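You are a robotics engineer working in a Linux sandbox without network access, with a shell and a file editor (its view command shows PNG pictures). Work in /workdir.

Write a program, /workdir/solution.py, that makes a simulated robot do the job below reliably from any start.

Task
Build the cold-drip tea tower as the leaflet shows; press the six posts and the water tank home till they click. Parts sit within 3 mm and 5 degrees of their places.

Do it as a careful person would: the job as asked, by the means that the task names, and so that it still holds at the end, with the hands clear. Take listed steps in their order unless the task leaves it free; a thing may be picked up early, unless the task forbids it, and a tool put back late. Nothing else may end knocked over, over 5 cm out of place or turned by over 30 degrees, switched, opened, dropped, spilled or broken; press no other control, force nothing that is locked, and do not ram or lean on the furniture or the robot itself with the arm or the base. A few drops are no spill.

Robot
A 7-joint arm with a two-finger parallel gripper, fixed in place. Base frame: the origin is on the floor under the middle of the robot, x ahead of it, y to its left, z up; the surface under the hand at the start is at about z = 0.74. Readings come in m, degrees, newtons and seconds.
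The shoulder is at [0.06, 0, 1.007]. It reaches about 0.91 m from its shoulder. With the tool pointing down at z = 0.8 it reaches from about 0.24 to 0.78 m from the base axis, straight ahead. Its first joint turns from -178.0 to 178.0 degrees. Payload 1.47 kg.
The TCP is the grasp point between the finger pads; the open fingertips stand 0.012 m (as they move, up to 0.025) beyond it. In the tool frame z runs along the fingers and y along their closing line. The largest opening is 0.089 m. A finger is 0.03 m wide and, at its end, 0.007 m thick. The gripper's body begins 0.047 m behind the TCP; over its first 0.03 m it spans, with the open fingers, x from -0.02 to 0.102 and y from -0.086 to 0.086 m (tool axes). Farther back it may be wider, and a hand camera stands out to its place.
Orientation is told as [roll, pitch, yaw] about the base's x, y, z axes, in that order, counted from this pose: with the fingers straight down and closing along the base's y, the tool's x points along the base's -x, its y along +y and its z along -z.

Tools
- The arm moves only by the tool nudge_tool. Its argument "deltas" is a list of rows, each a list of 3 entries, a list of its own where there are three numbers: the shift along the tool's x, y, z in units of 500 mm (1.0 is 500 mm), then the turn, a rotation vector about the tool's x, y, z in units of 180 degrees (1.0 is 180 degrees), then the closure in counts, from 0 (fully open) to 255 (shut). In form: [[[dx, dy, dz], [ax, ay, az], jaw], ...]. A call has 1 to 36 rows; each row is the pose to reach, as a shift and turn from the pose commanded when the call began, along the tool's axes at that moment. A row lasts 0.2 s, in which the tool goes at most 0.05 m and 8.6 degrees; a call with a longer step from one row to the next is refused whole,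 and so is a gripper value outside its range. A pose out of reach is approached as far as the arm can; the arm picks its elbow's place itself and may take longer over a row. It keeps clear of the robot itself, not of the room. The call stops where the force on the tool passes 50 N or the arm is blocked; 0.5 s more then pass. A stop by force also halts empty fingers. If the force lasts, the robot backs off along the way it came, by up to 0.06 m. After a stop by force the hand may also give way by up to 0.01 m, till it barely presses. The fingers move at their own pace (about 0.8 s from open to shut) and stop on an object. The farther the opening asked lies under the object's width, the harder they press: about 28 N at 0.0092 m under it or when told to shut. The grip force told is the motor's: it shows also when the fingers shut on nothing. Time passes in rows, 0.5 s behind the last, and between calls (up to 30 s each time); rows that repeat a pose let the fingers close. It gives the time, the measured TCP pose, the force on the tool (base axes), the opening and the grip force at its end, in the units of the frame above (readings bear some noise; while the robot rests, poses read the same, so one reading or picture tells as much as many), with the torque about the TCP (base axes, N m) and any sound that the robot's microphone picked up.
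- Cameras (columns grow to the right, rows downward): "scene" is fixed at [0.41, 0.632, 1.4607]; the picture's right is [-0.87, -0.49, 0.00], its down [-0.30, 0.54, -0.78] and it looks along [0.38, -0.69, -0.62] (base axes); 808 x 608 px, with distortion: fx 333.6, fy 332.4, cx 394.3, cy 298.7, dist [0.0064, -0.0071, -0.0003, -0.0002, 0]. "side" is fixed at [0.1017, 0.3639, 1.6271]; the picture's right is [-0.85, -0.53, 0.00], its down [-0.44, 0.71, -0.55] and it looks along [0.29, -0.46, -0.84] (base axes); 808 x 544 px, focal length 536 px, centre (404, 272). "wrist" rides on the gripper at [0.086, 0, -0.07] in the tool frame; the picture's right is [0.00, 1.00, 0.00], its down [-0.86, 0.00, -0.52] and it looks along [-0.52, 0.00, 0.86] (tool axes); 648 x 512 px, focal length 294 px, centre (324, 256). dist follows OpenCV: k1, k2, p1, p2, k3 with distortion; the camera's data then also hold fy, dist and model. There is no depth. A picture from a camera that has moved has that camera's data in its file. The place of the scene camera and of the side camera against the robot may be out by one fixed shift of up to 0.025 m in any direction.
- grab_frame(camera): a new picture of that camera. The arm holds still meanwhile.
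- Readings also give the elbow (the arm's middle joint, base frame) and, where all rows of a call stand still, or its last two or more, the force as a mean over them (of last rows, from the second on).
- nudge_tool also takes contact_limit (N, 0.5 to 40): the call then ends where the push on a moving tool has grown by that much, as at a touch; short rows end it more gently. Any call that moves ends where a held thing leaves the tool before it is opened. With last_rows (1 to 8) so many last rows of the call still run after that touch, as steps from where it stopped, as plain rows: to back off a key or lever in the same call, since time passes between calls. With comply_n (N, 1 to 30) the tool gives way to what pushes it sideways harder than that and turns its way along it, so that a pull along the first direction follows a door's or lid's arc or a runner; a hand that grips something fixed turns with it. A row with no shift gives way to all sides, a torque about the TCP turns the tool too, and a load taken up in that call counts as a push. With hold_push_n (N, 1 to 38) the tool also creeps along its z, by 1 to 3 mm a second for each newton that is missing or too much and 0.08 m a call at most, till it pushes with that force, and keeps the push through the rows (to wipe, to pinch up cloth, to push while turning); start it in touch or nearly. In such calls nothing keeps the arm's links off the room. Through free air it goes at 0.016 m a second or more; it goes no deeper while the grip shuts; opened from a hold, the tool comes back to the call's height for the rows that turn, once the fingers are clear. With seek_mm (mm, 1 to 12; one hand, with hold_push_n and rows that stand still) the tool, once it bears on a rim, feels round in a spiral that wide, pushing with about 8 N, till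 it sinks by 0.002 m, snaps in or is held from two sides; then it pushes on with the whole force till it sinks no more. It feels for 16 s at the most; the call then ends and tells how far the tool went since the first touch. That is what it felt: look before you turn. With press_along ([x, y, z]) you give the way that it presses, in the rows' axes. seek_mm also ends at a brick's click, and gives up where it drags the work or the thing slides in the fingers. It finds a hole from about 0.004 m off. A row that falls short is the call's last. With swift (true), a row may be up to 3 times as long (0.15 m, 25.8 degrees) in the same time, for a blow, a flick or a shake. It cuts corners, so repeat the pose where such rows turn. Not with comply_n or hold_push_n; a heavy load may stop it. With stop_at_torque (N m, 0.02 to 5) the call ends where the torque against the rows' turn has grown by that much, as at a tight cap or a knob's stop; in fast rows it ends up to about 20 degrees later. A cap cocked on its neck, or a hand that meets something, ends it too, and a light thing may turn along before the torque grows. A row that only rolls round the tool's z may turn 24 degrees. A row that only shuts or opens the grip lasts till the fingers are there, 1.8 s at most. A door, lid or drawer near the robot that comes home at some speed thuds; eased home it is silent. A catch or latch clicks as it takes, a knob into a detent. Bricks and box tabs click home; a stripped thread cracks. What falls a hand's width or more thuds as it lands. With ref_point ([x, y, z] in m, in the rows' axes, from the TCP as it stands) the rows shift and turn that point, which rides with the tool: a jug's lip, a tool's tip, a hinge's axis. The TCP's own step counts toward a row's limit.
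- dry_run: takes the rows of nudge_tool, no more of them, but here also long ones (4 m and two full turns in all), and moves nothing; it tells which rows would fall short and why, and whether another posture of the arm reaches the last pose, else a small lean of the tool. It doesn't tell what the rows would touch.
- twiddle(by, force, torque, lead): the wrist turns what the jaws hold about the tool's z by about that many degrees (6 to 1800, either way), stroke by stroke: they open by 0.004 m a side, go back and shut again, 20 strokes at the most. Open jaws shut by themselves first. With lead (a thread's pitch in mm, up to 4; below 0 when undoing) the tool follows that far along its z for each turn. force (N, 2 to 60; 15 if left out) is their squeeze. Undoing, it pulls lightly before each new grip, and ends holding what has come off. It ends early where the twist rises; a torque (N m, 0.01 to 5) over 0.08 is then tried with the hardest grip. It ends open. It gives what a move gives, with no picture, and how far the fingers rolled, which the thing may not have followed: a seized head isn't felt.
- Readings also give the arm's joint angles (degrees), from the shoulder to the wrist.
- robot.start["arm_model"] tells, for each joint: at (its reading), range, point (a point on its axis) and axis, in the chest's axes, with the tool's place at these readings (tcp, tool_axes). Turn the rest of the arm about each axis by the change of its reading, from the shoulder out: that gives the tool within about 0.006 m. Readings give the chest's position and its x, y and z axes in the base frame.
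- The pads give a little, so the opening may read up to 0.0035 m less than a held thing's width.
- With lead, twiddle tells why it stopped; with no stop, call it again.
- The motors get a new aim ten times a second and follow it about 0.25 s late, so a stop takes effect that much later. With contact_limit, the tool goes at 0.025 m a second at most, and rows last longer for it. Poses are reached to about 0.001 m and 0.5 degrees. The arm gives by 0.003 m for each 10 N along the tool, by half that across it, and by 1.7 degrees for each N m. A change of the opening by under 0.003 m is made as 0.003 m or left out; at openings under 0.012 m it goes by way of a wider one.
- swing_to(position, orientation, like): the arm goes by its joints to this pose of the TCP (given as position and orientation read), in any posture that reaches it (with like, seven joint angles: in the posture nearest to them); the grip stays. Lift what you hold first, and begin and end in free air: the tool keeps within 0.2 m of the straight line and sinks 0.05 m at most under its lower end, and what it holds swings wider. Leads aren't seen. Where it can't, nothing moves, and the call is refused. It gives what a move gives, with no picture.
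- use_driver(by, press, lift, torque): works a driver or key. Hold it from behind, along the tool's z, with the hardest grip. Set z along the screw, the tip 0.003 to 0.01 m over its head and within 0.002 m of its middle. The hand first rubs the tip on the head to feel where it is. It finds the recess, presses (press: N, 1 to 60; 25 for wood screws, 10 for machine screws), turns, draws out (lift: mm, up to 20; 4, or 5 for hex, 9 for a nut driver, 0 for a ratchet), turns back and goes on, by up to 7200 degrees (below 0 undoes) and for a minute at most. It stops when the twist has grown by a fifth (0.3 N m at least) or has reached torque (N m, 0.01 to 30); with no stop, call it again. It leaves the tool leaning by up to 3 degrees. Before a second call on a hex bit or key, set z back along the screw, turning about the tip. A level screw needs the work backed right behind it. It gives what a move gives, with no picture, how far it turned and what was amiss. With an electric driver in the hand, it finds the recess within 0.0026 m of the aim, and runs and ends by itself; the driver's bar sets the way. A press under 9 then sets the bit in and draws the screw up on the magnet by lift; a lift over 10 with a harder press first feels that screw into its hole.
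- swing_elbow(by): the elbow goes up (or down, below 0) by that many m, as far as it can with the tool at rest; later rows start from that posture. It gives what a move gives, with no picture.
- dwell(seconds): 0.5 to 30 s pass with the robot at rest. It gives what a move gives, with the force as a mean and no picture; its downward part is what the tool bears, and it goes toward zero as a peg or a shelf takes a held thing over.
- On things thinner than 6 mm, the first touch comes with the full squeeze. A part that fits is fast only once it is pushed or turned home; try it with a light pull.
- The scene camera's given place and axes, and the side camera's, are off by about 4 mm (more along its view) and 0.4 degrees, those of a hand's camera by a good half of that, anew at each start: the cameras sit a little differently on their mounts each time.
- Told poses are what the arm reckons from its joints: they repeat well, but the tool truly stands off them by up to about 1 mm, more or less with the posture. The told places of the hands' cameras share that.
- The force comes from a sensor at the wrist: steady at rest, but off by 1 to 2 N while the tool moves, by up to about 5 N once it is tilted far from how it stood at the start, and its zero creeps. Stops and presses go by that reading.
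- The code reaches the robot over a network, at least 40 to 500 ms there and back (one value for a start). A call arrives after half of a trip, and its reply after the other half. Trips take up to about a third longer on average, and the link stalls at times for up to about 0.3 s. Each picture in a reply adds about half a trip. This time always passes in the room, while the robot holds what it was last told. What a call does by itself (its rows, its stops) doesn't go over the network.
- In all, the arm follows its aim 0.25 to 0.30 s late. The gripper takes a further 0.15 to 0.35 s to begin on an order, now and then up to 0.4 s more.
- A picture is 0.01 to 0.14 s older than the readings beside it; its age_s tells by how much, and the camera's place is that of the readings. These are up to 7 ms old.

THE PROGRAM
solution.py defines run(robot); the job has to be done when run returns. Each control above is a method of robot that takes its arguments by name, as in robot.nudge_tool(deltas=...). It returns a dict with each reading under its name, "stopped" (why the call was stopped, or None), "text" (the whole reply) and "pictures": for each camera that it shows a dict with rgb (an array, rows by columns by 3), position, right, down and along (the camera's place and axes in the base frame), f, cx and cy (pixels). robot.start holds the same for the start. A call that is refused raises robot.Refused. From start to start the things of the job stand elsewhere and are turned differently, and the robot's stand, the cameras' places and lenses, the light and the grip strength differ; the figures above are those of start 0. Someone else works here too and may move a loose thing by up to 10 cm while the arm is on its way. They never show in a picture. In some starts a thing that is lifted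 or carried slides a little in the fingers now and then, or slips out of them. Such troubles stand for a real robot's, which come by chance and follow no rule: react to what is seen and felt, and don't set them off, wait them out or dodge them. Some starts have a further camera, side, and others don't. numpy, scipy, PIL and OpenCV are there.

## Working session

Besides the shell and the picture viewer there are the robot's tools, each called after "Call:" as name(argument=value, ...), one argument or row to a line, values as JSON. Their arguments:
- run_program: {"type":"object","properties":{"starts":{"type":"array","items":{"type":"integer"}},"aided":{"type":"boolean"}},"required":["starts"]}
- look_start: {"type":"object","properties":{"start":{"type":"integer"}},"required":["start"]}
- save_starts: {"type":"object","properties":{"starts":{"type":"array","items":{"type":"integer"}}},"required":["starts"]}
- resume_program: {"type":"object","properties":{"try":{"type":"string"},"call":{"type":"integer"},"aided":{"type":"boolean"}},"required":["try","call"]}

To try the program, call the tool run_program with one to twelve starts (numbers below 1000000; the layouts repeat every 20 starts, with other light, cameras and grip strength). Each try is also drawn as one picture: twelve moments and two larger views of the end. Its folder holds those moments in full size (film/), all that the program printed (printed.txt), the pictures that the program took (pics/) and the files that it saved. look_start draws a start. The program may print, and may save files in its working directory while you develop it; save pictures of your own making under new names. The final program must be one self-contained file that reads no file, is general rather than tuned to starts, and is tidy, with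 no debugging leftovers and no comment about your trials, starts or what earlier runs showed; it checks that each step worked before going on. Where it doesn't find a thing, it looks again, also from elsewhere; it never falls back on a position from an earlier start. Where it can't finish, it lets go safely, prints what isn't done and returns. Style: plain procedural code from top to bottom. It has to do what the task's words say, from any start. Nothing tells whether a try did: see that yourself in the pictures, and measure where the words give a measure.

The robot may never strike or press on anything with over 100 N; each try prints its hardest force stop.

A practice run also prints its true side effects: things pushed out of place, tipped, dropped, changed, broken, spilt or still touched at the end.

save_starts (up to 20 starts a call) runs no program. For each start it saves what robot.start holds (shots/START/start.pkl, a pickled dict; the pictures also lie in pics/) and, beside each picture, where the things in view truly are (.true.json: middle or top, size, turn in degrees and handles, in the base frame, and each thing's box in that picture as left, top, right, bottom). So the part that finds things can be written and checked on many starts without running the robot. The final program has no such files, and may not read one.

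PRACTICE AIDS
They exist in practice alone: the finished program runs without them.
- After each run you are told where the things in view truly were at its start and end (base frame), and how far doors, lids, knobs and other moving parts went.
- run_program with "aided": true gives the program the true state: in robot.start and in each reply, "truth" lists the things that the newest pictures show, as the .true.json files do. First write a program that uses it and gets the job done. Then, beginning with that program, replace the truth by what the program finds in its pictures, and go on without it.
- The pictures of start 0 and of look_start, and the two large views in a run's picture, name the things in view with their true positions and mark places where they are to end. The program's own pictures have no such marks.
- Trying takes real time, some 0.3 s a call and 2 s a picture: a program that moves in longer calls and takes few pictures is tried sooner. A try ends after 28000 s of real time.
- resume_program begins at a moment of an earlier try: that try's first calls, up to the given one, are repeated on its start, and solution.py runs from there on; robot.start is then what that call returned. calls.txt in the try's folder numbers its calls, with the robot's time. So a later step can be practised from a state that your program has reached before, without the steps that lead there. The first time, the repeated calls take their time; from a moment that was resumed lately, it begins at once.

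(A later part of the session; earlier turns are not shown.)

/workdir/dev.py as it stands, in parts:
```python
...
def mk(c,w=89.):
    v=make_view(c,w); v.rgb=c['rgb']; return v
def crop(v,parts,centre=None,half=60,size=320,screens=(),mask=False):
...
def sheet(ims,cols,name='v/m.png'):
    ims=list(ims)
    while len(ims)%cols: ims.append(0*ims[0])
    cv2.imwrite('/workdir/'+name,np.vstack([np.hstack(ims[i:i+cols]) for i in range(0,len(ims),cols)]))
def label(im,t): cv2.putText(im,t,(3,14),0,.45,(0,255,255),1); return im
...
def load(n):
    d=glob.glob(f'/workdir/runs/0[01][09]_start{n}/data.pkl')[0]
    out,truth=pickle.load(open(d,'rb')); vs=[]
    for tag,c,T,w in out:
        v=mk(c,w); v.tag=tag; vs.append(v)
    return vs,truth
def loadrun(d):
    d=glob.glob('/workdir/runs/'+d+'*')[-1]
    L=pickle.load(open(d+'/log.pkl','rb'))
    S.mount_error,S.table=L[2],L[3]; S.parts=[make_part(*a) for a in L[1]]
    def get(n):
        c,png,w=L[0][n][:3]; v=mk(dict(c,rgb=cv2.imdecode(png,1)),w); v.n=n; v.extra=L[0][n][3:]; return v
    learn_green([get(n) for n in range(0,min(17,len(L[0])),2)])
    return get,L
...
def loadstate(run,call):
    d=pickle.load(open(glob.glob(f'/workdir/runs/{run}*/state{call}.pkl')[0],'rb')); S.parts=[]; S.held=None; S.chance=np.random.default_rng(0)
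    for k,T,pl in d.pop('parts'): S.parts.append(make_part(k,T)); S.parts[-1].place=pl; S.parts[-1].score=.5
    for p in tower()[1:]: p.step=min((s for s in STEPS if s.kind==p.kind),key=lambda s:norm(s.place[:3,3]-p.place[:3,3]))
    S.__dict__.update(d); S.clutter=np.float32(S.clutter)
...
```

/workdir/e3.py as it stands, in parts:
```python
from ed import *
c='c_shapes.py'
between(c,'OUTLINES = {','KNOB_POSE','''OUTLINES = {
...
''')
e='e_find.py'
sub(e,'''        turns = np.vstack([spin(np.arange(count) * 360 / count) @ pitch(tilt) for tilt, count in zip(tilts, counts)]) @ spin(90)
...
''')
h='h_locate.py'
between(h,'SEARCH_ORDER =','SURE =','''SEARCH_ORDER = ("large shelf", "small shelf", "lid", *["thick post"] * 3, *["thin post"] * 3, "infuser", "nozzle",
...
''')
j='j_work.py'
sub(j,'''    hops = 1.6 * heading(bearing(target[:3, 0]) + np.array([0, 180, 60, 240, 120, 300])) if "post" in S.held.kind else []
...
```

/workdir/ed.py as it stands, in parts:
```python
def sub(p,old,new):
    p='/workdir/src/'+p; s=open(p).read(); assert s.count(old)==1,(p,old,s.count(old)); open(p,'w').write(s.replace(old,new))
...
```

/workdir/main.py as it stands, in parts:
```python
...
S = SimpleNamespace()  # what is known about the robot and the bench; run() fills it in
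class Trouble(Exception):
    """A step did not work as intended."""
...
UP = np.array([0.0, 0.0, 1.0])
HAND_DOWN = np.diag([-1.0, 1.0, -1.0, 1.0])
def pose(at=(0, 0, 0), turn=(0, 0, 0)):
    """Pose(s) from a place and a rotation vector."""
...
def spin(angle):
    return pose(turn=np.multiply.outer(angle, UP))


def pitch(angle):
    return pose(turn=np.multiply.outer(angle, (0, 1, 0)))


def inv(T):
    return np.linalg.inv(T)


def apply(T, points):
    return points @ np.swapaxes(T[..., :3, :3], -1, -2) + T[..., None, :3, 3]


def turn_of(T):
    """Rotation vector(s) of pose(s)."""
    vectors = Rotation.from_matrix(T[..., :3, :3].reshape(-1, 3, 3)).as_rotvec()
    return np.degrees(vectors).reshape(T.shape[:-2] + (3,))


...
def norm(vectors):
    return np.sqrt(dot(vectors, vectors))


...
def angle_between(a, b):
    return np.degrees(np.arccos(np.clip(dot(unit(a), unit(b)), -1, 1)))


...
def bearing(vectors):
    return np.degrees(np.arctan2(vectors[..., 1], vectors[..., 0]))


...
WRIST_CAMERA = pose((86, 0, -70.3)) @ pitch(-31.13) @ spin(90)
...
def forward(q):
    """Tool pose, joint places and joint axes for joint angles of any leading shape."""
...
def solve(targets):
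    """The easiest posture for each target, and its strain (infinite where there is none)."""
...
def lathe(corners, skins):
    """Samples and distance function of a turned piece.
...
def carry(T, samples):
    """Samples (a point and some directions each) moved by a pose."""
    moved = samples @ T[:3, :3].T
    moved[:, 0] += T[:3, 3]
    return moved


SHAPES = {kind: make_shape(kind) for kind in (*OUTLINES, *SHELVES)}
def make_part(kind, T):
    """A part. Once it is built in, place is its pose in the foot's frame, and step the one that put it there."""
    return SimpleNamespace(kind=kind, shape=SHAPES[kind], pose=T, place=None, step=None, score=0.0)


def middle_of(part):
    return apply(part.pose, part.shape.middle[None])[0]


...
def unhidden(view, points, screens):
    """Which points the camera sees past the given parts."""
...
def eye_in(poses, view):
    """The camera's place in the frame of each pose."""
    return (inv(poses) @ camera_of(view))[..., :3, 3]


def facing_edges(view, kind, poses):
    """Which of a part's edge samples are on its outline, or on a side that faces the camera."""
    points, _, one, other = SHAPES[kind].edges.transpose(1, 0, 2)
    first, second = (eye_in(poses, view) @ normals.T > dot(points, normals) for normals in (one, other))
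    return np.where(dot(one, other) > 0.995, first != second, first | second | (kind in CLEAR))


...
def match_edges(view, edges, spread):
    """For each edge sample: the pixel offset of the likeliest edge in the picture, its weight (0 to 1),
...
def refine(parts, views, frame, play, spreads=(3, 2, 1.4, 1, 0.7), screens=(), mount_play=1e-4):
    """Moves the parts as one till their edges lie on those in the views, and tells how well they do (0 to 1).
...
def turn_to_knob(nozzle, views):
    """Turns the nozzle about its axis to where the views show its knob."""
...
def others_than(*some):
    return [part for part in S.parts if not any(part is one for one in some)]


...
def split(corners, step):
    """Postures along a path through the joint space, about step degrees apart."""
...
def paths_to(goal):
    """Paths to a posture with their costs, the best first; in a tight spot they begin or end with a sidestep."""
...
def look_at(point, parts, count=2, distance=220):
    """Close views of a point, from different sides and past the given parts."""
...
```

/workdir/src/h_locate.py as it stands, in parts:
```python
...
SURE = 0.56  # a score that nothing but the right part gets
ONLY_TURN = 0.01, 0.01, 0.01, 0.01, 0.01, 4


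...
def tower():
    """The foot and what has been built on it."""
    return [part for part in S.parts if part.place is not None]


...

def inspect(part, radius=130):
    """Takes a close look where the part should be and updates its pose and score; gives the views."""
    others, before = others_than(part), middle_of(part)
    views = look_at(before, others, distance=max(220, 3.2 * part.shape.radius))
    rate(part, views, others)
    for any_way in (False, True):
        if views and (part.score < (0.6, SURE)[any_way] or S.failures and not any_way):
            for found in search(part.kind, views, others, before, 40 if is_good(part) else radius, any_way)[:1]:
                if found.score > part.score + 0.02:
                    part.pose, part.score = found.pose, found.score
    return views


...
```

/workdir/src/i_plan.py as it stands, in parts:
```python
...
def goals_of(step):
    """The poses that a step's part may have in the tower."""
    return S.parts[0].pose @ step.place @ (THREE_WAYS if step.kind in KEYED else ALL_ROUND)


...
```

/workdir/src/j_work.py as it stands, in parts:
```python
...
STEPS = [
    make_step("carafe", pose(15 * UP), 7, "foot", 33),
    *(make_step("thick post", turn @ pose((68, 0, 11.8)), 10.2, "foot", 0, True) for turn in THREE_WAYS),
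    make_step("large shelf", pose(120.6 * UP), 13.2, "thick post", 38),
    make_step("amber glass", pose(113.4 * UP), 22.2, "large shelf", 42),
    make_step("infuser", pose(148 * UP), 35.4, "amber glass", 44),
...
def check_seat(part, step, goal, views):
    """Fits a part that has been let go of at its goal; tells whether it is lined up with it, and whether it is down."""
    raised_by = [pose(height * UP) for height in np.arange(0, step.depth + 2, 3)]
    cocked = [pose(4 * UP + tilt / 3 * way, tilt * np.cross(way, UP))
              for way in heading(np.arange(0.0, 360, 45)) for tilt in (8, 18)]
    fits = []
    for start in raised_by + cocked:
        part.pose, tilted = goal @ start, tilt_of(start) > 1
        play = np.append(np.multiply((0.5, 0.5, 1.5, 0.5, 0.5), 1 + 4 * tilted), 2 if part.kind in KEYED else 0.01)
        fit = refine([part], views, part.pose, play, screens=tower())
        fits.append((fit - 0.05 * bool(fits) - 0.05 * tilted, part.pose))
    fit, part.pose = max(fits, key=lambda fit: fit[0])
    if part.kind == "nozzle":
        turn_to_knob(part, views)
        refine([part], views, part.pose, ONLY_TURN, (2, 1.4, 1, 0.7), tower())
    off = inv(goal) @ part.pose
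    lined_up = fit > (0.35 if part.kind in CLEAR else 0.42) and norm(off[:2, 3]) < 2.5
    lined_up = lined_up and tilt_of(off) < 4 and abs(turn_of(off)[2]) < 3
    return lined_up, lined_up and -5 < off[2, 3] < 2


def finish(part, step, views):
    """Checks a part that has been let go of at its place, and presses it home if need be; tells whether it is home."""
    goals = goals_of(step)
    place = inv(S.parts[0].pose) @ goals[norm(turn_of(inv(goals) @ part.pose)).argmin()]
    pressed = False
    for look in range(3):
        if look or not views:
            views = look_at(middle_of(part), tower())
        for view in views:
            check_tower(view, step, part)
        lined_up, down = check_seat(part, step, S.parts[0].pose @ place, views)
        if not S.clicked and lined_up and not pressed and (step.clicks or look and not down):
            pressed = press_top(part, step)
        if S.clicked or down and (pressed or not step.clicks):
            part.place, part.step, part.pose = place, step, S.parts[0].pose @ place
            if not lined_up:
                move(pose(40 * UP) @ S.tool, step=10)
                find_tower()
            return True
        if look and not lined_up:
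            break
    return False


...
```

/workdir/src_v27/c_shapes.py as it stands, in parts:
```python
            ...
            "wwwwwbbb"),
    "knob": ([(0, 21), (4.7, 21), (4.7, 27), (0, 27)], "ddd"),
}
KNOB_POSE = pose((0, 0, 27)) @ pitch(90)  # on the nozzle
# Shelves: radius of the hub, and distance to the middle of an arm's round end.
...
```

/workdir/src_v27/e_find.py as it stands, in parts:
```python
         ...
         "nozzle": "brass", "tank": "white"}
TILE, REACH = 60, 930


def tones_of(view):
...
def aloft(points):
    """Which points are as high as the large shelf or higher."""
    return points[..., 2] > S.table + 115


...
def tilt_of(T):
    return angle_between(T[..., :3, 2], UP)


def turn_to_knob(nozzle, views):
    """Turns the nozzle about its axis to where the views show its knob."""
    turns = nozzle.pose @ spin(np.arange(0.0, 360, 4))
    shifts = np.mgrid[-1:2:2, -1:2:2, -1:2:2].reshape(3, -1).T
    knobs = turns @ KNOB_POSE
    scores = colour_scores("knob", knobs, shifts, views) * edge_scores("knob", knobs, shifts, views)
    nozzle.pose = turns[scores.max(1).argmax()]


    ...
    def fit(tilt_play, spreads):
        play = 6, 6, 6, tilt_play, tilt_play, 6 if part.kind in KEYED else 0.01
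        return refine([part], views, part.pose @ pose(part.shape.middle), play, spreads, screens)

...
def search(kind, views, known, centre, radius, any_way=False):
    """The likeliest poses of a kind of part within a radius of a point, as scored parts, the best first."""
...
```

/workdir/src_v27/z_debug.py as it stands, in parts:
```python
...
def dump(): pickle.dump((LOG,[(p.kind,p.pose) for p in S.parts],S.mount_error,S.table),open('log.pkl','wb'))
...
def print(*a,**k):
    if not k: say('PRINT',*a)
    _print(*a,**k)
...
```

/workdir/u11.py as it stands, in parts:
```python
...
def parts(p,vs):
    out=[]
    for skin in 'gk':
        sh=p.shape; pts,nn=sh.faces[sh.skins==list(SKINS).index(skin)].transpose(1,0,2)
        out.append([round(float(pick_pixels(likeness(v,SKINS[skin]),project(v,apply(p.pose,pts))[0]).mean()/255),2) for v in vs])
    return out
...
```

Call:
resume_program(
  try="028_start178",
  call=812,
  aided=true,
)

```text
start 178: the program ran to its end; ended at 1697 s after 201 calls; force stops 0; side effects: none; picture: runs/036_start178/film.png
truly, at the start (base frame, m): tower foot middle [0.414, 0.418, 0.751], turned 59.0 degrees; small carafe middle [0.238, 0.357, 0.779], turned -104.0 degrees; large oak shelf middle [0.243, 0.634, 0.747], turned 18.0 degrees; amber brewing glass middle [0.53, 0.516, 0.775], turned -28.0 degrees; steel infuser middle [0.687, 0.127, 0.763], turned -65.0 degrees; drip dish middle [0.424, 0.144, 0.748], turned -45.0 degrees; small oak shelf middle [0.536, 0.248, 0.747], turned 59.0 degrees; drip nozzle middle [0.675, 0.404, 0.761], turned 141.0 degrees; tank lid middle [0.349, 0.237, 0.753], turned 58.0 degrees; thick post middle [0.102, 0.551, 0.808], turned -41.0 degrees; thick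 post middle [0.141, 0.517, 0.808], turned -41.0 degrees; thick post middle [0.18, 0.482, 0.808], turned -41.0 degrees; thin post middle [0.065, 0.509, 0.8], turned -41.0 degrees; thin post middle [0.104, 0.475, 0.8], turned -41.0 degrees; thin post middle [0.143, 0.44, 0.8], turned -41.0 degrees; water tank middle [0.59, 0.06, 0.769], turned -152.0 degrees
truly, at the end (base frame, m): tower foot middle [0.413, 0.418, 0.751], turned 59.0 degrees; small carafe middle [0.414, 0.418, 0.794], turned -137.0 degrees; large oak shelf middle [0.428, 0.426, 0.868], turned -61.0 degrees; amber brewing glass middle [0.413, 0.418, 0.888], turned -157.0 degrees; steel infuser middle [0.413, 0.418, 0.911], turned -36.0 degrees; drip dish middle [0.413, 0.418, 0.936], turned -61.0 degrees; small oak shelf middle [0.412, 0.406, 0.965], turned 179.0 degrees; drip nozzle middle [0.418, 0.415, 0.972], turned 59.0 degrees; tank lid middle [0.413, 0.417, 1.058], turned 69.0 degrees; thick post middle [0.355, 0.453, 0.812], turned -37.0 degrees; thick post middle [0.412, 0.35, 0.812], turned 4.0 degrees; thick post middle [0.473, 0.451, 0.812], turned -42.0 degrees; thin post middle [0.412, 0.372, 0.917], turned 139.0 degrees; thin post middle [0.373, 0.441, 0.917], turned -26.0 degrees; thin post middle [0.453, 0.44, 0.917], turned -146.0 degrees; water tank middle [0.413, 0.418, 1.016], turned 149.0 degrees
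The tower is built.
real time 1101
```

```bash
cd /workdir; cut -c1-190 runs/036_start178/log.txt | grep -v "carried\|swung" | head -60
```

```text
 836 == nozzle (call 0)
 871 collected [0, 1, 2, 3, 4, 5, 6, 7, 8, 9]
 878  tower v10 True fits 0.68 0.76 change [ 0.2 -0.1] -0.03 ERR [-0.7 -0.9  0.3] tilt 0/0
 878  tower v11 True fits 0.58 0.74 change [-0.3  0.4] 0.16 ERR [-1.  -0.5  0.3] tilt 0/0
 878  seat False False fits 0.63 0.64 [ 0.4 -0.5 -0.3  0.3  0.1  3.6] ERR [-0.6  0.   0.6] tilt 0/0
 878       true nozzle turn 5.0
 884  tower v12 True fits 0.58 0.74 change [-0.2 -0.3] -0.04 ERR [-1.2 -0.8  0.3] tilt 0/0
 885  tower v13 True fits 0.67 0.76 change [ 0.5 -0.3] -0.11 ERR [-0.7 -1.2  0.3] tilt 0/0
 885  seat False False fits 0.63 0.64 [-0.  -0.4 -0.3  0.2  0.   4. ] ERR [-0.5 -0.3  0.5] tilt 0/0
 885       true nozzle turn 5.0
 892 inspect nozzle 0.50->0.60 moved 0.1 tilt 0 [412. 416. 979.] [14, 15] ERR [-0.6 -0.3  0.5] tilt 0/0
 902 plan nozzle cost 2.9 tilt 0 open 52 [50. 13.  0. 94.  0. 72. 77.] 
 911   approach [20  6  0] False off [-0.6 -0.6 -0.5] 0.3 F [-0.5, 0.7, -1.0]
 919  took: v16 fit 0.62/0.68 shift [-0.1  0.6 -0.1] w 30.0
 922  grip v17 fits [5.6 5.6 4.3 4.4 3.9] change [-0.  -0.2  0.8] [ 0.   0.  -1.4] ERR [-0.5  0.6  0.4] tilt 0/0
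 922  tower v17 True fits 0.67 0.79 change [-0.3  0.2] 0.02 ERR [-0.9 -0.9  0.3] tilt 0/0
 925   approach [28.2] False off [ 0.7  0.5 28.6] 0.3 F [-0.1, 0.9, -2.3]
 930  grip v18 fits [5.6 5.6 5.2 4.7 4.3] change [-0.1  0.   0.1] [ 0.   0.  -0.4] ERR [-0.4  0.7  0.3] tilt 0/0
 930  tower v18 True fits 0.66 0.74 change [0.1 0.2] -0.08 ERR [-0.9 -0.8  0.3] tilt 0/0
 930  to axis fit 0.70 [0.7 0.4 0. ]
 938   approach [22.2 19.2  9.6] False off [0.1 0.  9.8] 0.3 F [-0.3, 1.0, -2.3]
 946    #94 nudge_tool stop: stopped in row 4: the force on the tool changed by as much as was asked; the commanded pose now lies on the ro | heard None F [-0.5, 0.8, -0.3] w 0.03 at [ 413. 
 946   approach [ 8.6 -2.  -7. ] True off [ 0.2  0.5 -1.1] 0.5 F [-0.5, 0.8, -0.3]
 958  tower v19 True fits 0.67 0.79 change [ 0.2 -0.2] 0.16 ERR [-0.7 -1.   0.3] tilt 0/0
 958  tower v20 True fits 0.57 0.74 change [-0.3  0.3] 0.04 ERR [-1.  -0.7  0.3] tilt 0/0
 959  seat True True fits 0.62 0.63 [ 0.2  0.5 -0.3 -0.2  0.1 -0.9] ERR [-0.4 -0.6  0.6] tilt 0/0
 959       true nozzle turn 0.0
 959 == tank (call 103)
 968 inspect tank 0.50->0.47 moved 0.3 tilt 90 [589.  59. 769.] [21, 22] ERR [-1.6  0.7  0.3] tilt 90/90
 969 plan tank cost 3.8 tilt 30 open 80 [ -14.   64.    2.   63.   38.  100. -143.] 
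 981   approach [20  6  0] False off [-0.2 -0.   0.2] 0.2 F [0.1, 0.8, -1.3]
 985  took: v23 fit 0.42/0.40 shift [ 0.  -0.9  0.1] w 58.0
 999  grip v24 fits [3.5 3.5 2.4 2.2 2.3] change [-0.7 -0.3  0.4] [ 0.  -0.5 -0. ] ERR [-0.3 -0.7  0.2] tilt 1/0
 999  tower v24 True fits 0.65 0.76 change [0.5 0.2] 0.31 ERR [-0.5 -0.5  0.3] tilt 0/0
1002   approach [19.2] False off [ 0.1  0.5 18.9] 0.4 F [-0.1, 1.1, -2.5]
1009  grip v25 fits [3.6 3.6 2.9 3.1 2.2] change [-0.2 -0.   0.2] [ 0.  -0.1 -0. ] ERR [-0.8  0.1 -0.2] tilt 0/1
1009  tower v25 True fits 0.61 0.65 change [-0.   0.1] -0.06 ERR [-0.5 -0.4  0.3] tilt 0/0
1019   approach [13.2 10.2  5.1] False off [ 0.  -0.1  5.1] 0.3 F [-0.2, 1.1, -1.8]
1026    #145 nudge_tool stop: stopped in row 5: the force on the tool changed by as much as was asked; the commanded pose now lies on the ro | heard None F [-0.1, 0.9, -0.7] w 0.058 at [ 410
1026   approach [ 4.1 -2.  -7. ] True off [-0.3  0.4  0.8] 0.2 F [-0.1, 0.9, -0.7]
1032    #146 nudge_tool stop: None | heard snap F [-3.0, -3.7, 18.8] w 0.058 at [ 410.  420. 1033.] [ 57.  13.   6.  95. -32.  77. -78.]
1032   push 19.5 {} moved [ 0.5  0.3 -1.3] F [-3.0, -3.7, 18.8] 
1039   push 2 {} moved [ 0.  -0.1  0.2] F [0.2, 0.8, 2.3] 
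1045  tower v26 True fits 0.61 0.37 change [-0.2  0.4] -0.06 ERR [-0.7 -0.   0.3] tilt 0/0
1046  seat True True fits 0.46 0.26 [-0.4  0.1 -0.3  0.2 -0.1 -0. ] ERR [-1.2  0.2  0.4] tilt 0/0
1046       true nozzle turn 0.0
1046 == lid (call 151)
1054 inspect lid 0.50->0.68 moved 0.3 tilt 0 [349. 237. 748.] [27, 28] ERR [-0.3 -0.2  0.5] tilt 0/0
1056 plan lid cost 1.4 tilt 0 open 40 [ 39.   4.   0. 149.   0.  27.  24.] 
1064   approach [20  6  0] False off [0.1 0.1 0.4] 0.2 F [0.1, 1.2, -1.5]
1070  took: v29 fit 0.69/0.69 shift [-0.4  0.4  0. ] w 17.6
1079  grip v30 fits [5.4 6.6 3.9 3.3 3.8] change [ 1.2 -0.3 -0.4] [ 0. -0. -0.] ERR [-1.2 -0.6  0.1] tilt 0/0
1080  tower v30 True fits 0.61 0.47 change [ 0.1 -0. ] -0.24 ERR [-0.6 -0.   0.3] tilt 0/0
1081   approach [14.1] False off [ 0.9 -0.3 13.9] 0.6 F [-0.1, 1.2, -1.1]
1085  grip v31 fits [6.9 7.  4.5 4.1 3.6] change [ 0.1 -0.  -0.2] [ 0. -0.  0.] ERR [ 0.1 -0.2  0.1] tilt 0/0
1086  tower v31 True fits 0.63 0.49 change [ 0.2 -0.1] 0.00 ERR [-0.4 -0.1  0.3] tilt 0/0
1086  to axis fit 0.86 [ 0.6 -0.4 -0. ]
1091   approach [8.1 5.1 2.5] False off [-0.7  0.6  1.8] 0.1 F [-0.2, 1.0, -1.2]
1096    #196 nudge_tool stop: stopped in row 5: the force on the tool changed by as much as was asked; the commanded pose now lies on the ro | heard None F [-0.3, 0.7, -0.8] w 0.0176 at [ 41
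1096   approach [ 1.5 -2.  -7. ] True off [-0.2 -0.3 -0.1] 0.3 F [-0.3, 0.7, -0.8]
```

```bash
cd /workdir; export OMP_NUM_THREADS=1 OPENBLAS_NUM_THREADS=1; cat > u69.py <<'E'
from dev import *
import itertools
L=pickle.load(open('runs/036_start178/log.pkl','rb'))
d=pickle.load(open('v/state178.pkl','rb')); S.green=d['green']; S.mount_error,S.table=L[2],L[3]
def get(n):
    c,png,w=L[0][n][:3]; v=mk(dict(c,rgb=cv2.imdecode(png,1)),w); v.n=n; return v
vs=[get(n) for n in range(10)]
S.parts=[]
for k,T,pl in L[0][12][3]:
    S.parts.append(make_part(k,T)); S.parts[-1].place=pl
p=[p for p in S.parts if p.kind=='nozzle'][0]; step=[s for s in STEPS if s.kind=='nozzle'][0]
goals=goals_of(step); goal=goals[norm(turn_of(inv(goals)@p.pose)).argmin()]
az=[bearing(eye_in(goal,v)) for v in vs]; el=[90-angle_between(eye_in(goal,v),UP) for v in vs]
print(np.round(az),np.round(el))
ims=[]
for i,j in itertools.combinations(range(10),2):
    r=check_seat(p,step,goal,[vs[i],vs[j]])
    print(i,j,'az %4.0f %4.0f'%(az[i],az[j]),'turn %.1f'%turn_of(inv(goal)@p.pose)[2])
p.pose=goal@spin(5.0)
sheet([label(crop(v,[p],half=45,size=360,screens=tower()),'%d az%.0f'%(v.n,a)) for v,a in zip(vs,az)],5)
E
python u69.py
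```

```text
[ 151.   16.  -59. -134.  122.  -59.    1. -148.  137.   31.] [58. 58. 58. 44. 72. 45. 45. 45. 58. 58.]
0 1 az  151   16 turn 3.8
0 2 az  151  -59 turn 5.4
0 3 az  151 -134 turn 46.2
0 4 az  151  122 turn 3.1
0 5 az  151  -59 turn 2.9
0 6 az  151    1 turn 3.6
0 7 az  151 -148 turn 44.8
0 8 az  151  137 turn 3.1
0 9 az  151   31 turn 3.8
1 2 az   16  -59 turn 6.4
1 3 az   16 -134 turn 7.3
1 4 az   16  122 turn 11.2
1 5 az   16  -59 turn 7.3
1 6 az   16    1 turn 5.3
1 7 az   16 -148 turn 4.1
1 8 az   16  137 turn 3.3
1 9 az   16   31 turn 3.8
2 3 az  -59 -134 turn 7.4
2 4 az  -59  122 turn 2.4
2 5 az  -59  -59 turn 7.3
2 6 az  -59    1 turn 5.8
2 7 az  -59 -148 turn 6.9
2 8 az  -59  137 turn 2.2
2 9 az  -59   31 turn 5.6
3 4 az -134  122 turn 3.4
3 5 az -134  -59 turn -13.0
3 6 az -134    1 turn 6.4
3 7 az -134 -148 turn -146.5
3 8 az -134  137 turn 21.9
3 9 az -134   31 turn 5.8
4 5 az  122  -59 turn 2.7
4 6 az  122    1 turn 3.2
4 7 az  122 -148 turn 12.1
4 8 az  122  137 turn 2.8
4 9 az  122   31 turn 9.5
5 6 az  -59    1 turn 5.9
5 7 az  -59 -148 turn 6.9
5 8 az  -59  137 turn 2.5
5 9 az  -59   31 turn 8.3
6 7 az    1 -148 turn 5.2
6 8 az    1  137 turn 4.0
6 9 az    1   31 turn 4.8
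7 8 az -148  137 turn 24.4
7 9 az -148   31 turn 4.0
8 9 az  137   31 turn 3.1
```

View /workdir/v/m.png

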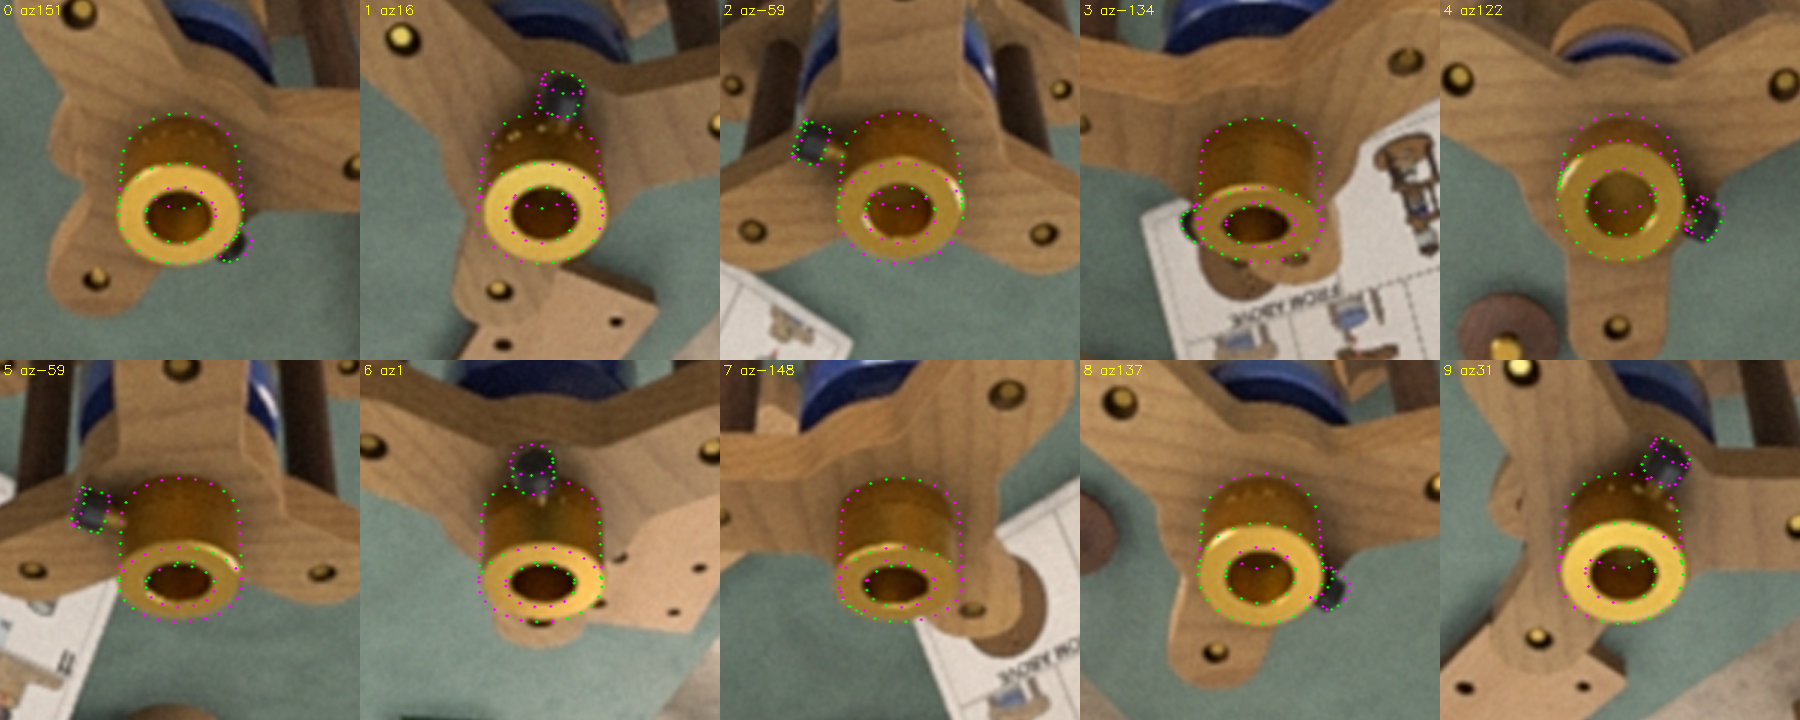

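```bash
cd /workdir; export OMP_NUM_THREADS=1 OPENBLAS_NUM_THREADS=1; cat > u70.py <<'E'
from dev import *
# collect groups of views of an upright nozzle with its true yaw
G=[]
for d in sorted(glob.glob('runs/02[0-9]_start*')+glob.glob('runs/030_start*')+['runs/036_start178']):
    try: L=pickle.load(open(d+'/log.pkl','rb'))
    except Exception: continue
    LOG=L[0]
    if not LOG or len(LOG[0])<6 or not LOG[0][5]: continue
    if '036' in d: S.green=pickle.load(open('v/state178.pkl','rb'))['green']; groups=[list(range(10))]
    else:
        first=[n for n in range(3,len(LOG)) if LOG[n][4] and LOG[n][4][0]=='nozzle' and not LOG[n-1][4]]
        groups=[[n-3,n-2,n-1] for n in first]
        if len(LOG)<60: continue
        try: loadrun(d[5:])
        except Exception: continue
    for g in groups:
        t=[[t for t in LOG[n][5] if t['name']=='drip nozzle'] for n in g]
        if not all(t) or t[0][0].get('tilt',0)>3 or t[0][0]['yaw']!=t[-1][0]['yaw']: continue
        T=[s for s in LOG[g[-1]][3] if s[0]=='nozzle'][0][1]
        T=T@spin(t[0][0]['yaw']-90-bearing(T[:3,0]))
        G.append(dict(run=d[5:],green=S.green,mount=L[2],table=L[3],T=T,views=[LOG[n][:3] for n in g],state=LOG[g[-1]][3]))
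pickle.dump(G,open('v/nozG.pkl','wb')); print(len(G))
E
python u70.py; cat > u71.py <<'E'
from dev import *
G=pickle.load(open('v/nozG.pkl','rb')); V=[]
for g in G:
    S.mount_error,S.table,S.green=g['mount'],g['table'],g['green']
    vs=[mk(dict(c,rgb=cv2.imdecode(png,1)),w) for c,png,w in g['views']]
    p=make_part('nozzle',g['T']); refine([p],vs,p.pose,(1,1,1,.01,.01,.01),(2,1.4,1,.7))
    for v in vs: V.append((g['mount'],v,p))
def score(h,r,x0,x1):
    e=lathe([(0,x0),(r,x0),(r,x1),(0,x1)],'ddd')[0]; SHAPES['knob'].edges=e; W=[]
    for m,v,p in V:
        S.mount_error=m
        k=make_part('knob',p.pose@pose((0,0,h))@pitch(90))
        E=carry(k.pose,e[facing_edges(v,'knob',k.pose),:2]); E=E[unhidden(v,E[:,0],[p])] 
        if len(E)>8: W.append(match_edges(v,E,.7)[1].mean())
    return np.mean(W)
x=[27,4.7,21,27]; print(score(*x))
for it in range(2):
  for i,st in enumerate((.3,.2,.3,.3)):
    c=[x[i]+st*k for k in range(-4,5)]; s=[score(*x[:i],a,*x[i+1:]) for a in c]; x[i]=c[int(np.argmax(s))]; print(i,np.round(c,1),np.round(s,3).tolist())
print(x)
E
time python u71.py
```

```text
38
0.42217009923861143
0 [25.8 26.1 26.4 26.7 27.  27.3 27.6 27.9 28.2] [0.307, 0.339, 0.351, 0.377, 0.422, 0.426, 0.417, 0.407, 0.402]
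1 [3.9 4.1 4.3 4.5 4.7 4.9 5.1 5.3 5.5] [0.401, 0.388, 0.446, 0.451, 0.426, 0.391, 0.344, 0.3, 0.264]
2 [19.8 20.1 20.4 20.7 21.  21.3 21.6 21.9 22.2] [0.417, 0.438, 0.457, 0.455, 0.451, 0.433, 0.41, 0.397, 0.406]
3 [25.8 26.1 26.4 26.7 27.  27.3 27.6 27.9 28.2] [0.474, 0.51, 0.524, 0.502, 0.457, 0.406, 0.365, 0.34, 0.325]
0 [26.1 26.4 26.7 27.  27.3 27.6 27.9 28.2 28.5] [0.369, 0.423, 0.451, 0.493, 0.524, 0.562, 0.581, 0.579, 0.565]
1 [3.7 3.9 4.1 4.3 4.5 4.7 4.9 5.1 5.3] [0.527, 0.538, 0.558, 0.574, 0.581, 0.561, 0.503, 0.434, 0.367]
2 [19.2 19.5 19.8 20.1 20.4 20.7 21.  21.3 21.6] [0.482, 0.503, 0.53, 0.56, 0.581, 0.572, 0.542, 0.517, 0.502]
3 [25.2 25.5 25.8 26.1 26.4 26.7 27.  27.3 27.6] [0.515, 0.549, 0.572, 0.593, 0.581, 0.529, 0.466, 0.412, 0.376]
[27.900000000000002, 4.5, 20.4, 26.099999999999998]
real	0m8.817s
user	0m8.275s
sys	0m0.545s
```

```bash
cd /workdir; export OMP_NUM_THREADS=1 OPENBLAS_NUM_THREADS=1; python - <<'E'
from ed import *
sub('c_shapes.py','''"knob": ([(0, 21), (4.7, 21), (4.7, 27), (0, 27)], "ddd"),''','''"knob": ([(0, 20.4), (4.5, 20.4), (4.5, 26.2), (0, 26.2)], "ddd"),''')
sub('c_shapes.py','KNOB_POSE = pose((0, 0, 27))','KNOB_POSE = pose((0, 0, 28))')
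E
cat > u72.py <<'E'
from dev import *
import itertools
G=pickle.load(open('v/nozG.pkl','rb')); R=[]
def fine(p,views):
    T=p.pose; best=[]
    for a in (-8,-4,0,4,8):
        p.pose=T@spin(float(a)); best.append((refine([p],views,p.pose,ONLY_TURN,(1.4,1,.7)),p.pose))
    p.pose=max(best,key=lambda b:b[0])[1]
for g in G:
    S.mount_error,S.table,S.green=g['mount'],g['table'],g['green']; S.parts=[]
    vs=[mk(dict(c,rgb=cv2.imdecode(png,1)),w) for c,png,w in g['views']]
    az=[bearing(eye_in(g['T'],v)) for v in vs]
    for i,j in itertools.combinations(range(len(vs)),2):
        if len(vs)==3 and j==2: continue
        views=[vs[i],vs[j]]; p=make_part('nozzle',g['T']); refine([p],views,p.pose,(1,1,1,.01,.01,.01),(2,1.4,1,.7))
        e=lambda:turn_of(inv(g['T'])@p.pose)[2]
        p.pose=p.pose@spin(np.random.uniform(-2,2))
        turn_to_knob(p,views); e0=e(); T=p.pose
        refine([p],views,p.pose,ONLY_TURN,(2,1.4,1,.7)); e1=e(); p.pose=T; fine(p,views); e2=e()
        R.append((len(vs)>3,az[i],az[j],e0,e1,e2)); print(g['run'],'az %4.0f %4.0f  %5.1f %5.1f %5.1f'%R[-1][1:])
R=np.array(R)
for t in (0,1):
  for lim in (45,70,100,181):
    m=(R[:,0]==t)&(np.abs(R[:,1:3]).min(1)<lim); print(t,lim,m.sum(),'rms',np.sqrt((R[m,3:]**2).mean(0)),'max',np.abs(R[m,3:]).max(0))
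E
time python u72.py
```

```text
020_start72 az  -73   62   -2.5  -0.2  -0.1
020_start80 az  -48 -167    1.3  -0.0  -0.1
020_start91 az -179  -75    2.8   0.9   1.5
020_start93 az -152 -166   -3.3   1.0   0.9
021_start106 az  -54 -143   -0.1   0.1   0.1
021_start108 az -160  125    3.5   0.0  -0.1
021_start109 az  -62  178    0.7   0.2   0.0
021_start115 az -151   89    2.5  -0.3  -0.3
021_start116 az   44  133    3.8  -0.1  -0.3
022_start121 az   10  160   -2.3  -0.1   0.0
022_start122 az  -59  166   -3.1   0.1   0.3
022_start123 az  147   27    2.3  -0.2  -0.2
022_start125 az  -98  126   -2.9  -0.2  -0.2
022_start127 az   24  -81    1.0   0.3   0.2
022_start134 az  -58 -165   -2.9   1.7   1.8
023_start135 az -166   75    4.2  -0.2  -0.5
023_start137 az  140  -40    2.8   0.0  -0.0
023_start138 az -141  129   -0.1   0.2   0.1
023_start139 az  103 -137    2.9  -0.6  -0.7
023_start141 az    9  159    0.8   0.3   0.0
023_start142 az  -57  168   -1.6   0.3   0.2
024_start156 az  105   -0    4.4   0.1  -0.1
028_start160 az  -46 -165   -3.7   0.1   0.2
028_start165 az  -99  126   -2.3  -0.4  -0.5
028_start173 az -150  134    3.4  -0.0   0.0
028_start178 az -141  129    0.2   0.3   0.3
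029_start161 az   10  160    6.7   0.3  -0.2
029_start162 az  -58  166   -3.1   0.4   0.4
029_start163 az  147   26   -3.7  -0.3  -0.2
029_start167 az   38  -80    4.6   0.5   0.4
029_start168 az -159  126    2.4   0.4   0.4
030_start169 az  -61  179   -3.6   0.3   0.3
030_start171 az -178  -74    6.7   1.3   1.3
030_start172 az  -72   63    2.1   0.0  -0.1
030_start174 az  -58 -165   -6.8  -0.7  -0.7
030_start175 az -135  105   -0.1  -0.0  -0.2
030_start176 az   43  133   -3.3  -0.3  -0.2
036_start178 az  146   11   -4.4  -0.3  -0.2
036_start178 az  146  -64   -7.1  -1.1   0.6
036_start178 az  146 -139   42.2  42.6  42.4
036_start178 az  146  117   -0.5  -0.5  -0.5
036_start178 az  146  -64   -4.9   0.4   0.6
036_start178 az  146   -4   -5.4  -0.1  -0.1
036_start178 az  146 -153   42.2  43.5  31.2
036_start178 az  146  132    4.9  -0.2  -0.5
036_start178 az  146   26   -2.0   0.0   0.3
036_start178 az   11  -64   -7.4  -8.4   0.5
036_start178 az   11 -139    3.0   0.7   0.5
036_start178 az   11  117   -0.8  -0.4  -0.5
036_start178 az   11  -64    2.2   0.5   0.5
036_start178 az   11   -4    3.1   0.1   0.0
036_start178 az   11 -153    4.4  -0.0   0.2
036_start178 az   11  132    4.9  -0.2  -0.4
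036_start178 az   11   26    3.8  -0.0  -0.1
036_start178 az  -64 -139   -5.8   1.0   1.1
036_start178 az  -64  117    3.4   0.2   0.2
036_start178 az  -64  -64   -8.4  -8.9   0.8
036_start178 az  -64   -4   -7.1  -0.0   0.0
036_start178 az  -64 -153   -7.6  -8.1   1.1
036_start178 az  -64  132   -6.2   0.2   0.3
036_start178 az  -64   26    4.5   0.6   0.7
036_start178 az -139  117    2.6   0.1   0.1
036_start178 az -139  -64    2.8   1.3   1.0
036_start178 az -139   -4   -3.7   0.0   0.0
036_start178 az -139 -153  169.7 173.0 160.4
036_start178 az -139  132    3.0   0.5   0.1
036_start178 az -139   26    2.5   0.7   0.7
036_start178 az  117  -64   -3.8  -0.2   0.1
036_start178 az  117   -4   -3.5  -0.3  -0.2
036_start178 az  117 -153   13.1   8.4  -0.5
036_start178 az  117  132    2.2  -0.6  -0.6
036_start178 az  117   26   -2.4  -0.3  -0.4
036_start178 az  -64   -4    2.9  -0.0  -0.1
036_start178 az  -64 -153    2.9   1.4   1.0
036_start178 az  -64  132   -3.9  -0.0   0.1
036_start178 az  -64   26   -0.6   0.4   0.4
036_start178 az   -4 -153   -2.7   0.0   0.0
036_start178 az   -4  132    2.1  -0.2  -0.4
036_start178 az   -4   26    2.8  -0.1  -0.1
036_start178 az -153  132   20.4  23.1  14.4
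036_start178 az -153   26    1.7   0.4   0.3
036_start178 az  132   26    4.5  -0.1  -0.2
0 45 11 rms [3.62 0.27 0.22] max [6.66 0.5  0.41]
0 70 23 rms [3.36 0.45 0.45] max [6.82 1.73 1.79]
0 100 29 rms [3.47 0.51 0.57] max [6.82 1.73 1.79]
0 181 37 rms [3.28 0.49 0.54] max [6.82 1.73 1.79]
1 45 24 rms [3.82 1.74 0.35] max [7.43 8.38 0.69]
1 70 35 rms [4.42 2.52 0.51] max [8.37 8.85 1.13]
1 100 35 rms [4.42 2.52 0.51] max [8.37 8.85 1.13]
1 181 45 rms [27.35 27.68 25.27] max [169.7  173.03 160.43]
real	0m10.973s
user	0m10.693s
sys	0m0.292s
```

```bash
cd /workdir; export OMP_NUM_THREADS=1 OPENBLAS_NUM_THREADS=1; python - <<'E'
from ed import *
sub('h_locate.py','''ONLY_TURN = 0.01, 0.01, 0.01, 0.01, 0.01, 4
''','')
sub('e_find.py','''TILE, REACH = 60, 930
''','''TILE, REACH = 60, 930
ONLY_TURN = 0.01, 0.01, 0.01, 0.01, 0.01, 4  # play for a fit that only turns a part about its axis
''')
sub('e_find.py','''    nozzle.pose = turns[scores.max(1).argmax()]
''','''    fits = []
    for start in turns[scores.max(1).argmax()] @ spin(np.arange(-8.0, 9, 4)):
        nozzle.pose = start
        fits.append((refine([nozzle], views, start, ONLY_TURN, (1.4, 1, 0.7)), nozzle.pose))
    nozzle.pose = max(fits, key=lambda fit: fit[0])[1]
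''')
sub('j_work.py','''        turn_to_knob(part, views)
        refine([part], views, part.pose, ONLY_TURN, (2, 1.4, 1, 0.7), tower())
''','''        turn_to_knob(part, views)
''')
sub('h_locate.py','''def inspect(part, radius=130):
    """Takes a close look where the part should be and updates its pose and score; gives the views."""
    others, before = others_than(part), middle_of(part)
    views = look_at(before, others, distance=max(220, 3.2 * part.shape.radius))
''','''def look_over(part, screens, distance=220):
    """Close views of a part. On the tower, the nozzle is looked at from the side of its knob."""
    if part.kind == "nozzle" and aloft(middle_of(part)) and tilt_of(part.pose) < 10:
        return look_at((part.pose @ pose((17, 0, 24)))[:3, 3], [*screens, part])
    return look_at(middle_of(part), screens, distance=distance)


def inspect(part, radius=130):
    """Takes a close look where the part should be and updates its pose and score; gives the views."""
    others, before = others_than(part), middle_of(part)
    views = look_over(part, others, max(220, 3.2 * part.shape.radius))
''')
sub('j_work.py','''            views = look_at(middle_of(part), tower())
''','''            views = look_over(part, tower())
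''')
E
python - <<'E'
import glob,re,collections,numpy as np
R=collections.defaultdict(list)
for f in glob.glob('/workdir/runs/02[2-9]*/log.txt')+glob.glob('/workdir/runs/030*/log.txt'):
    k=None
    for l in open(f):
        m=re.search(r'== (.*) \(call',l)
        if m: k=m[1]
        m=re.search(r'seat True .*?\[(.*?)\]',l)
        if m: R[k].append([float(x) for x in m[1].split()])
for k,v in R.items():
    v=np.array(v); print(k,len(v),'turn max',np.sort(np.abs(v[:,5]))[-4:],'tilt max',np.sort(np.hypot(v[:,3],v[:,4]))[-3:].round(1))
E
cat > u73.py <<'E'
from dev import *
import dev
step=[s for s in STEPS if s.kind=='nozzle'][0]
def travel(goal):
    cost,path=paths_to(goal)[0]
    if cost>50: print('blocked'); raise Trouble('x')
    S.q=goal; S.tool=forward(goal)[0]
dev.__dict__['travel']=travel; dev.__dict__['snap']=lambda:(S.tool@WRIST_CAMERA)[:3,3]
for d in sorted(glob.glob('runs/02[89]_start*')+glob.glob('runs/030_start*')):
    m=[l for l in open(d+'/log.txt') if '== tank' in l]
    if not m: continue
    loadstate(d[5:],int(m[0].split('call ')[1].strip(')\n'))); p=[p for p in S.parts if p.kind=='nozzle'][0]; p.place=None; out=[]
    for goal in goals_of(step):
        p.pose=goal; S.opening=52; S.q=solve((pose(goal[:3,3]+90*UP)@spin(180.)@HAND_DOWN)[None])[0][0]
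        cams=apply(inv(goal),np.array(look_over(p,tower())))
        out.append(' '.join('%4.0f/%2.0f'%(bearing(c),90-angle_between(c,UP)) for c in cams))
    print(d[5:],' | '.join(out),flush=True)
E
time python u73.py
```

```text
carafe 36 turn max [0. 0. 0. 0.] tilt max [0.5 0.7 0.9]
thick post 108 turn max [0. 0. 0. 0.] tilt max [0.9 0.9 1.2]
large shelf 36 turn max [0.3 0.3 0.4 0.4] tilt max [0.4 0.4 0.5]
amber glass 36 turn max [0. 0. 0. 0.] tilt max [0.6 0.7 1. ]
infuser 35 turn max [0. 0. 0. 0.] tilt max [0.6 0.7 0.7]
dish 35 turn max [0. 0. 0. 0.] tilt max [0.6 0.6 0.6]
thin post 104 turn max [0. 0. 0. 0.] tilt max [0.6 0.6 0.9]
small shelf 34 turn max [0.6 0.6 0.7 0.7] tilt max [0.4 0.4 0.4]
nozzle 33 turn max [1.9 2.  2.1 2.6] tilt max [0.4 0.4 0.7]
tank 31 turn max [0. 0. 0. 0.] tilt max [0.4 0.4 0.6]
lid 32 turn max [0. 0. 0. 0.] tilt max [0.6 0.6 0.8]
028_start160  -62/57   43/65 |   73/58  -92/59 |   88/58  -62/57
028_start164  -58/70   59/57 |   88/58  -92/59 |  103/59  -63/57
028_start165  -78/58  101/59 |  101/59  -50/56 |  -93/59   57/57
028_start170  -44/69   75/58 |  105/59  -90/59 |   43/69  -61/57
028_start173  -99/73   91/59 |   85/72 -104/59 | -104/59   91/59
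028_start178  -96/59   55/56 |   98/59  -96/59 |   51/70  -53/56
029_start161 -102/59   50/56 |   93/59 -102/59 |   93/59  -58/57
029_start162  -90/59  104/59 |  104/59  -61/57 |  -90/59   60/57
029_start163  -58/57   92/59 |   87/72 -102/59 |   78/58  -73/57
029_start167  -66/57   99/59 |   55/57  -93/68 |   55/57  -52/56
029_start168  -69/71   62/57 |   86/72  -88/58 |  -74/58   29/82
030_start169  -59/57   91/59 |   86/72 -103/59 |   62/57  -59/57
030_start171  -60/57   59/66 |   61/57 -104/59 |   90/59  -60/57
030_start172  -54/56   97/59 |   53/56  -98/59 |   82/58  -54/56
030_start174  -71/71   60/57 |   74/58  -91/59 |  -62/57   74/58
030_start175  -79/58  100/59 |   57/57  -94/59 |  -79/58   57/57
030_start176 -104/59   46/65 |   91/59 -104/59 |   91/59  -60/57
real	0m15.969s
user	0m15.667s
sys	0m0.112s
```

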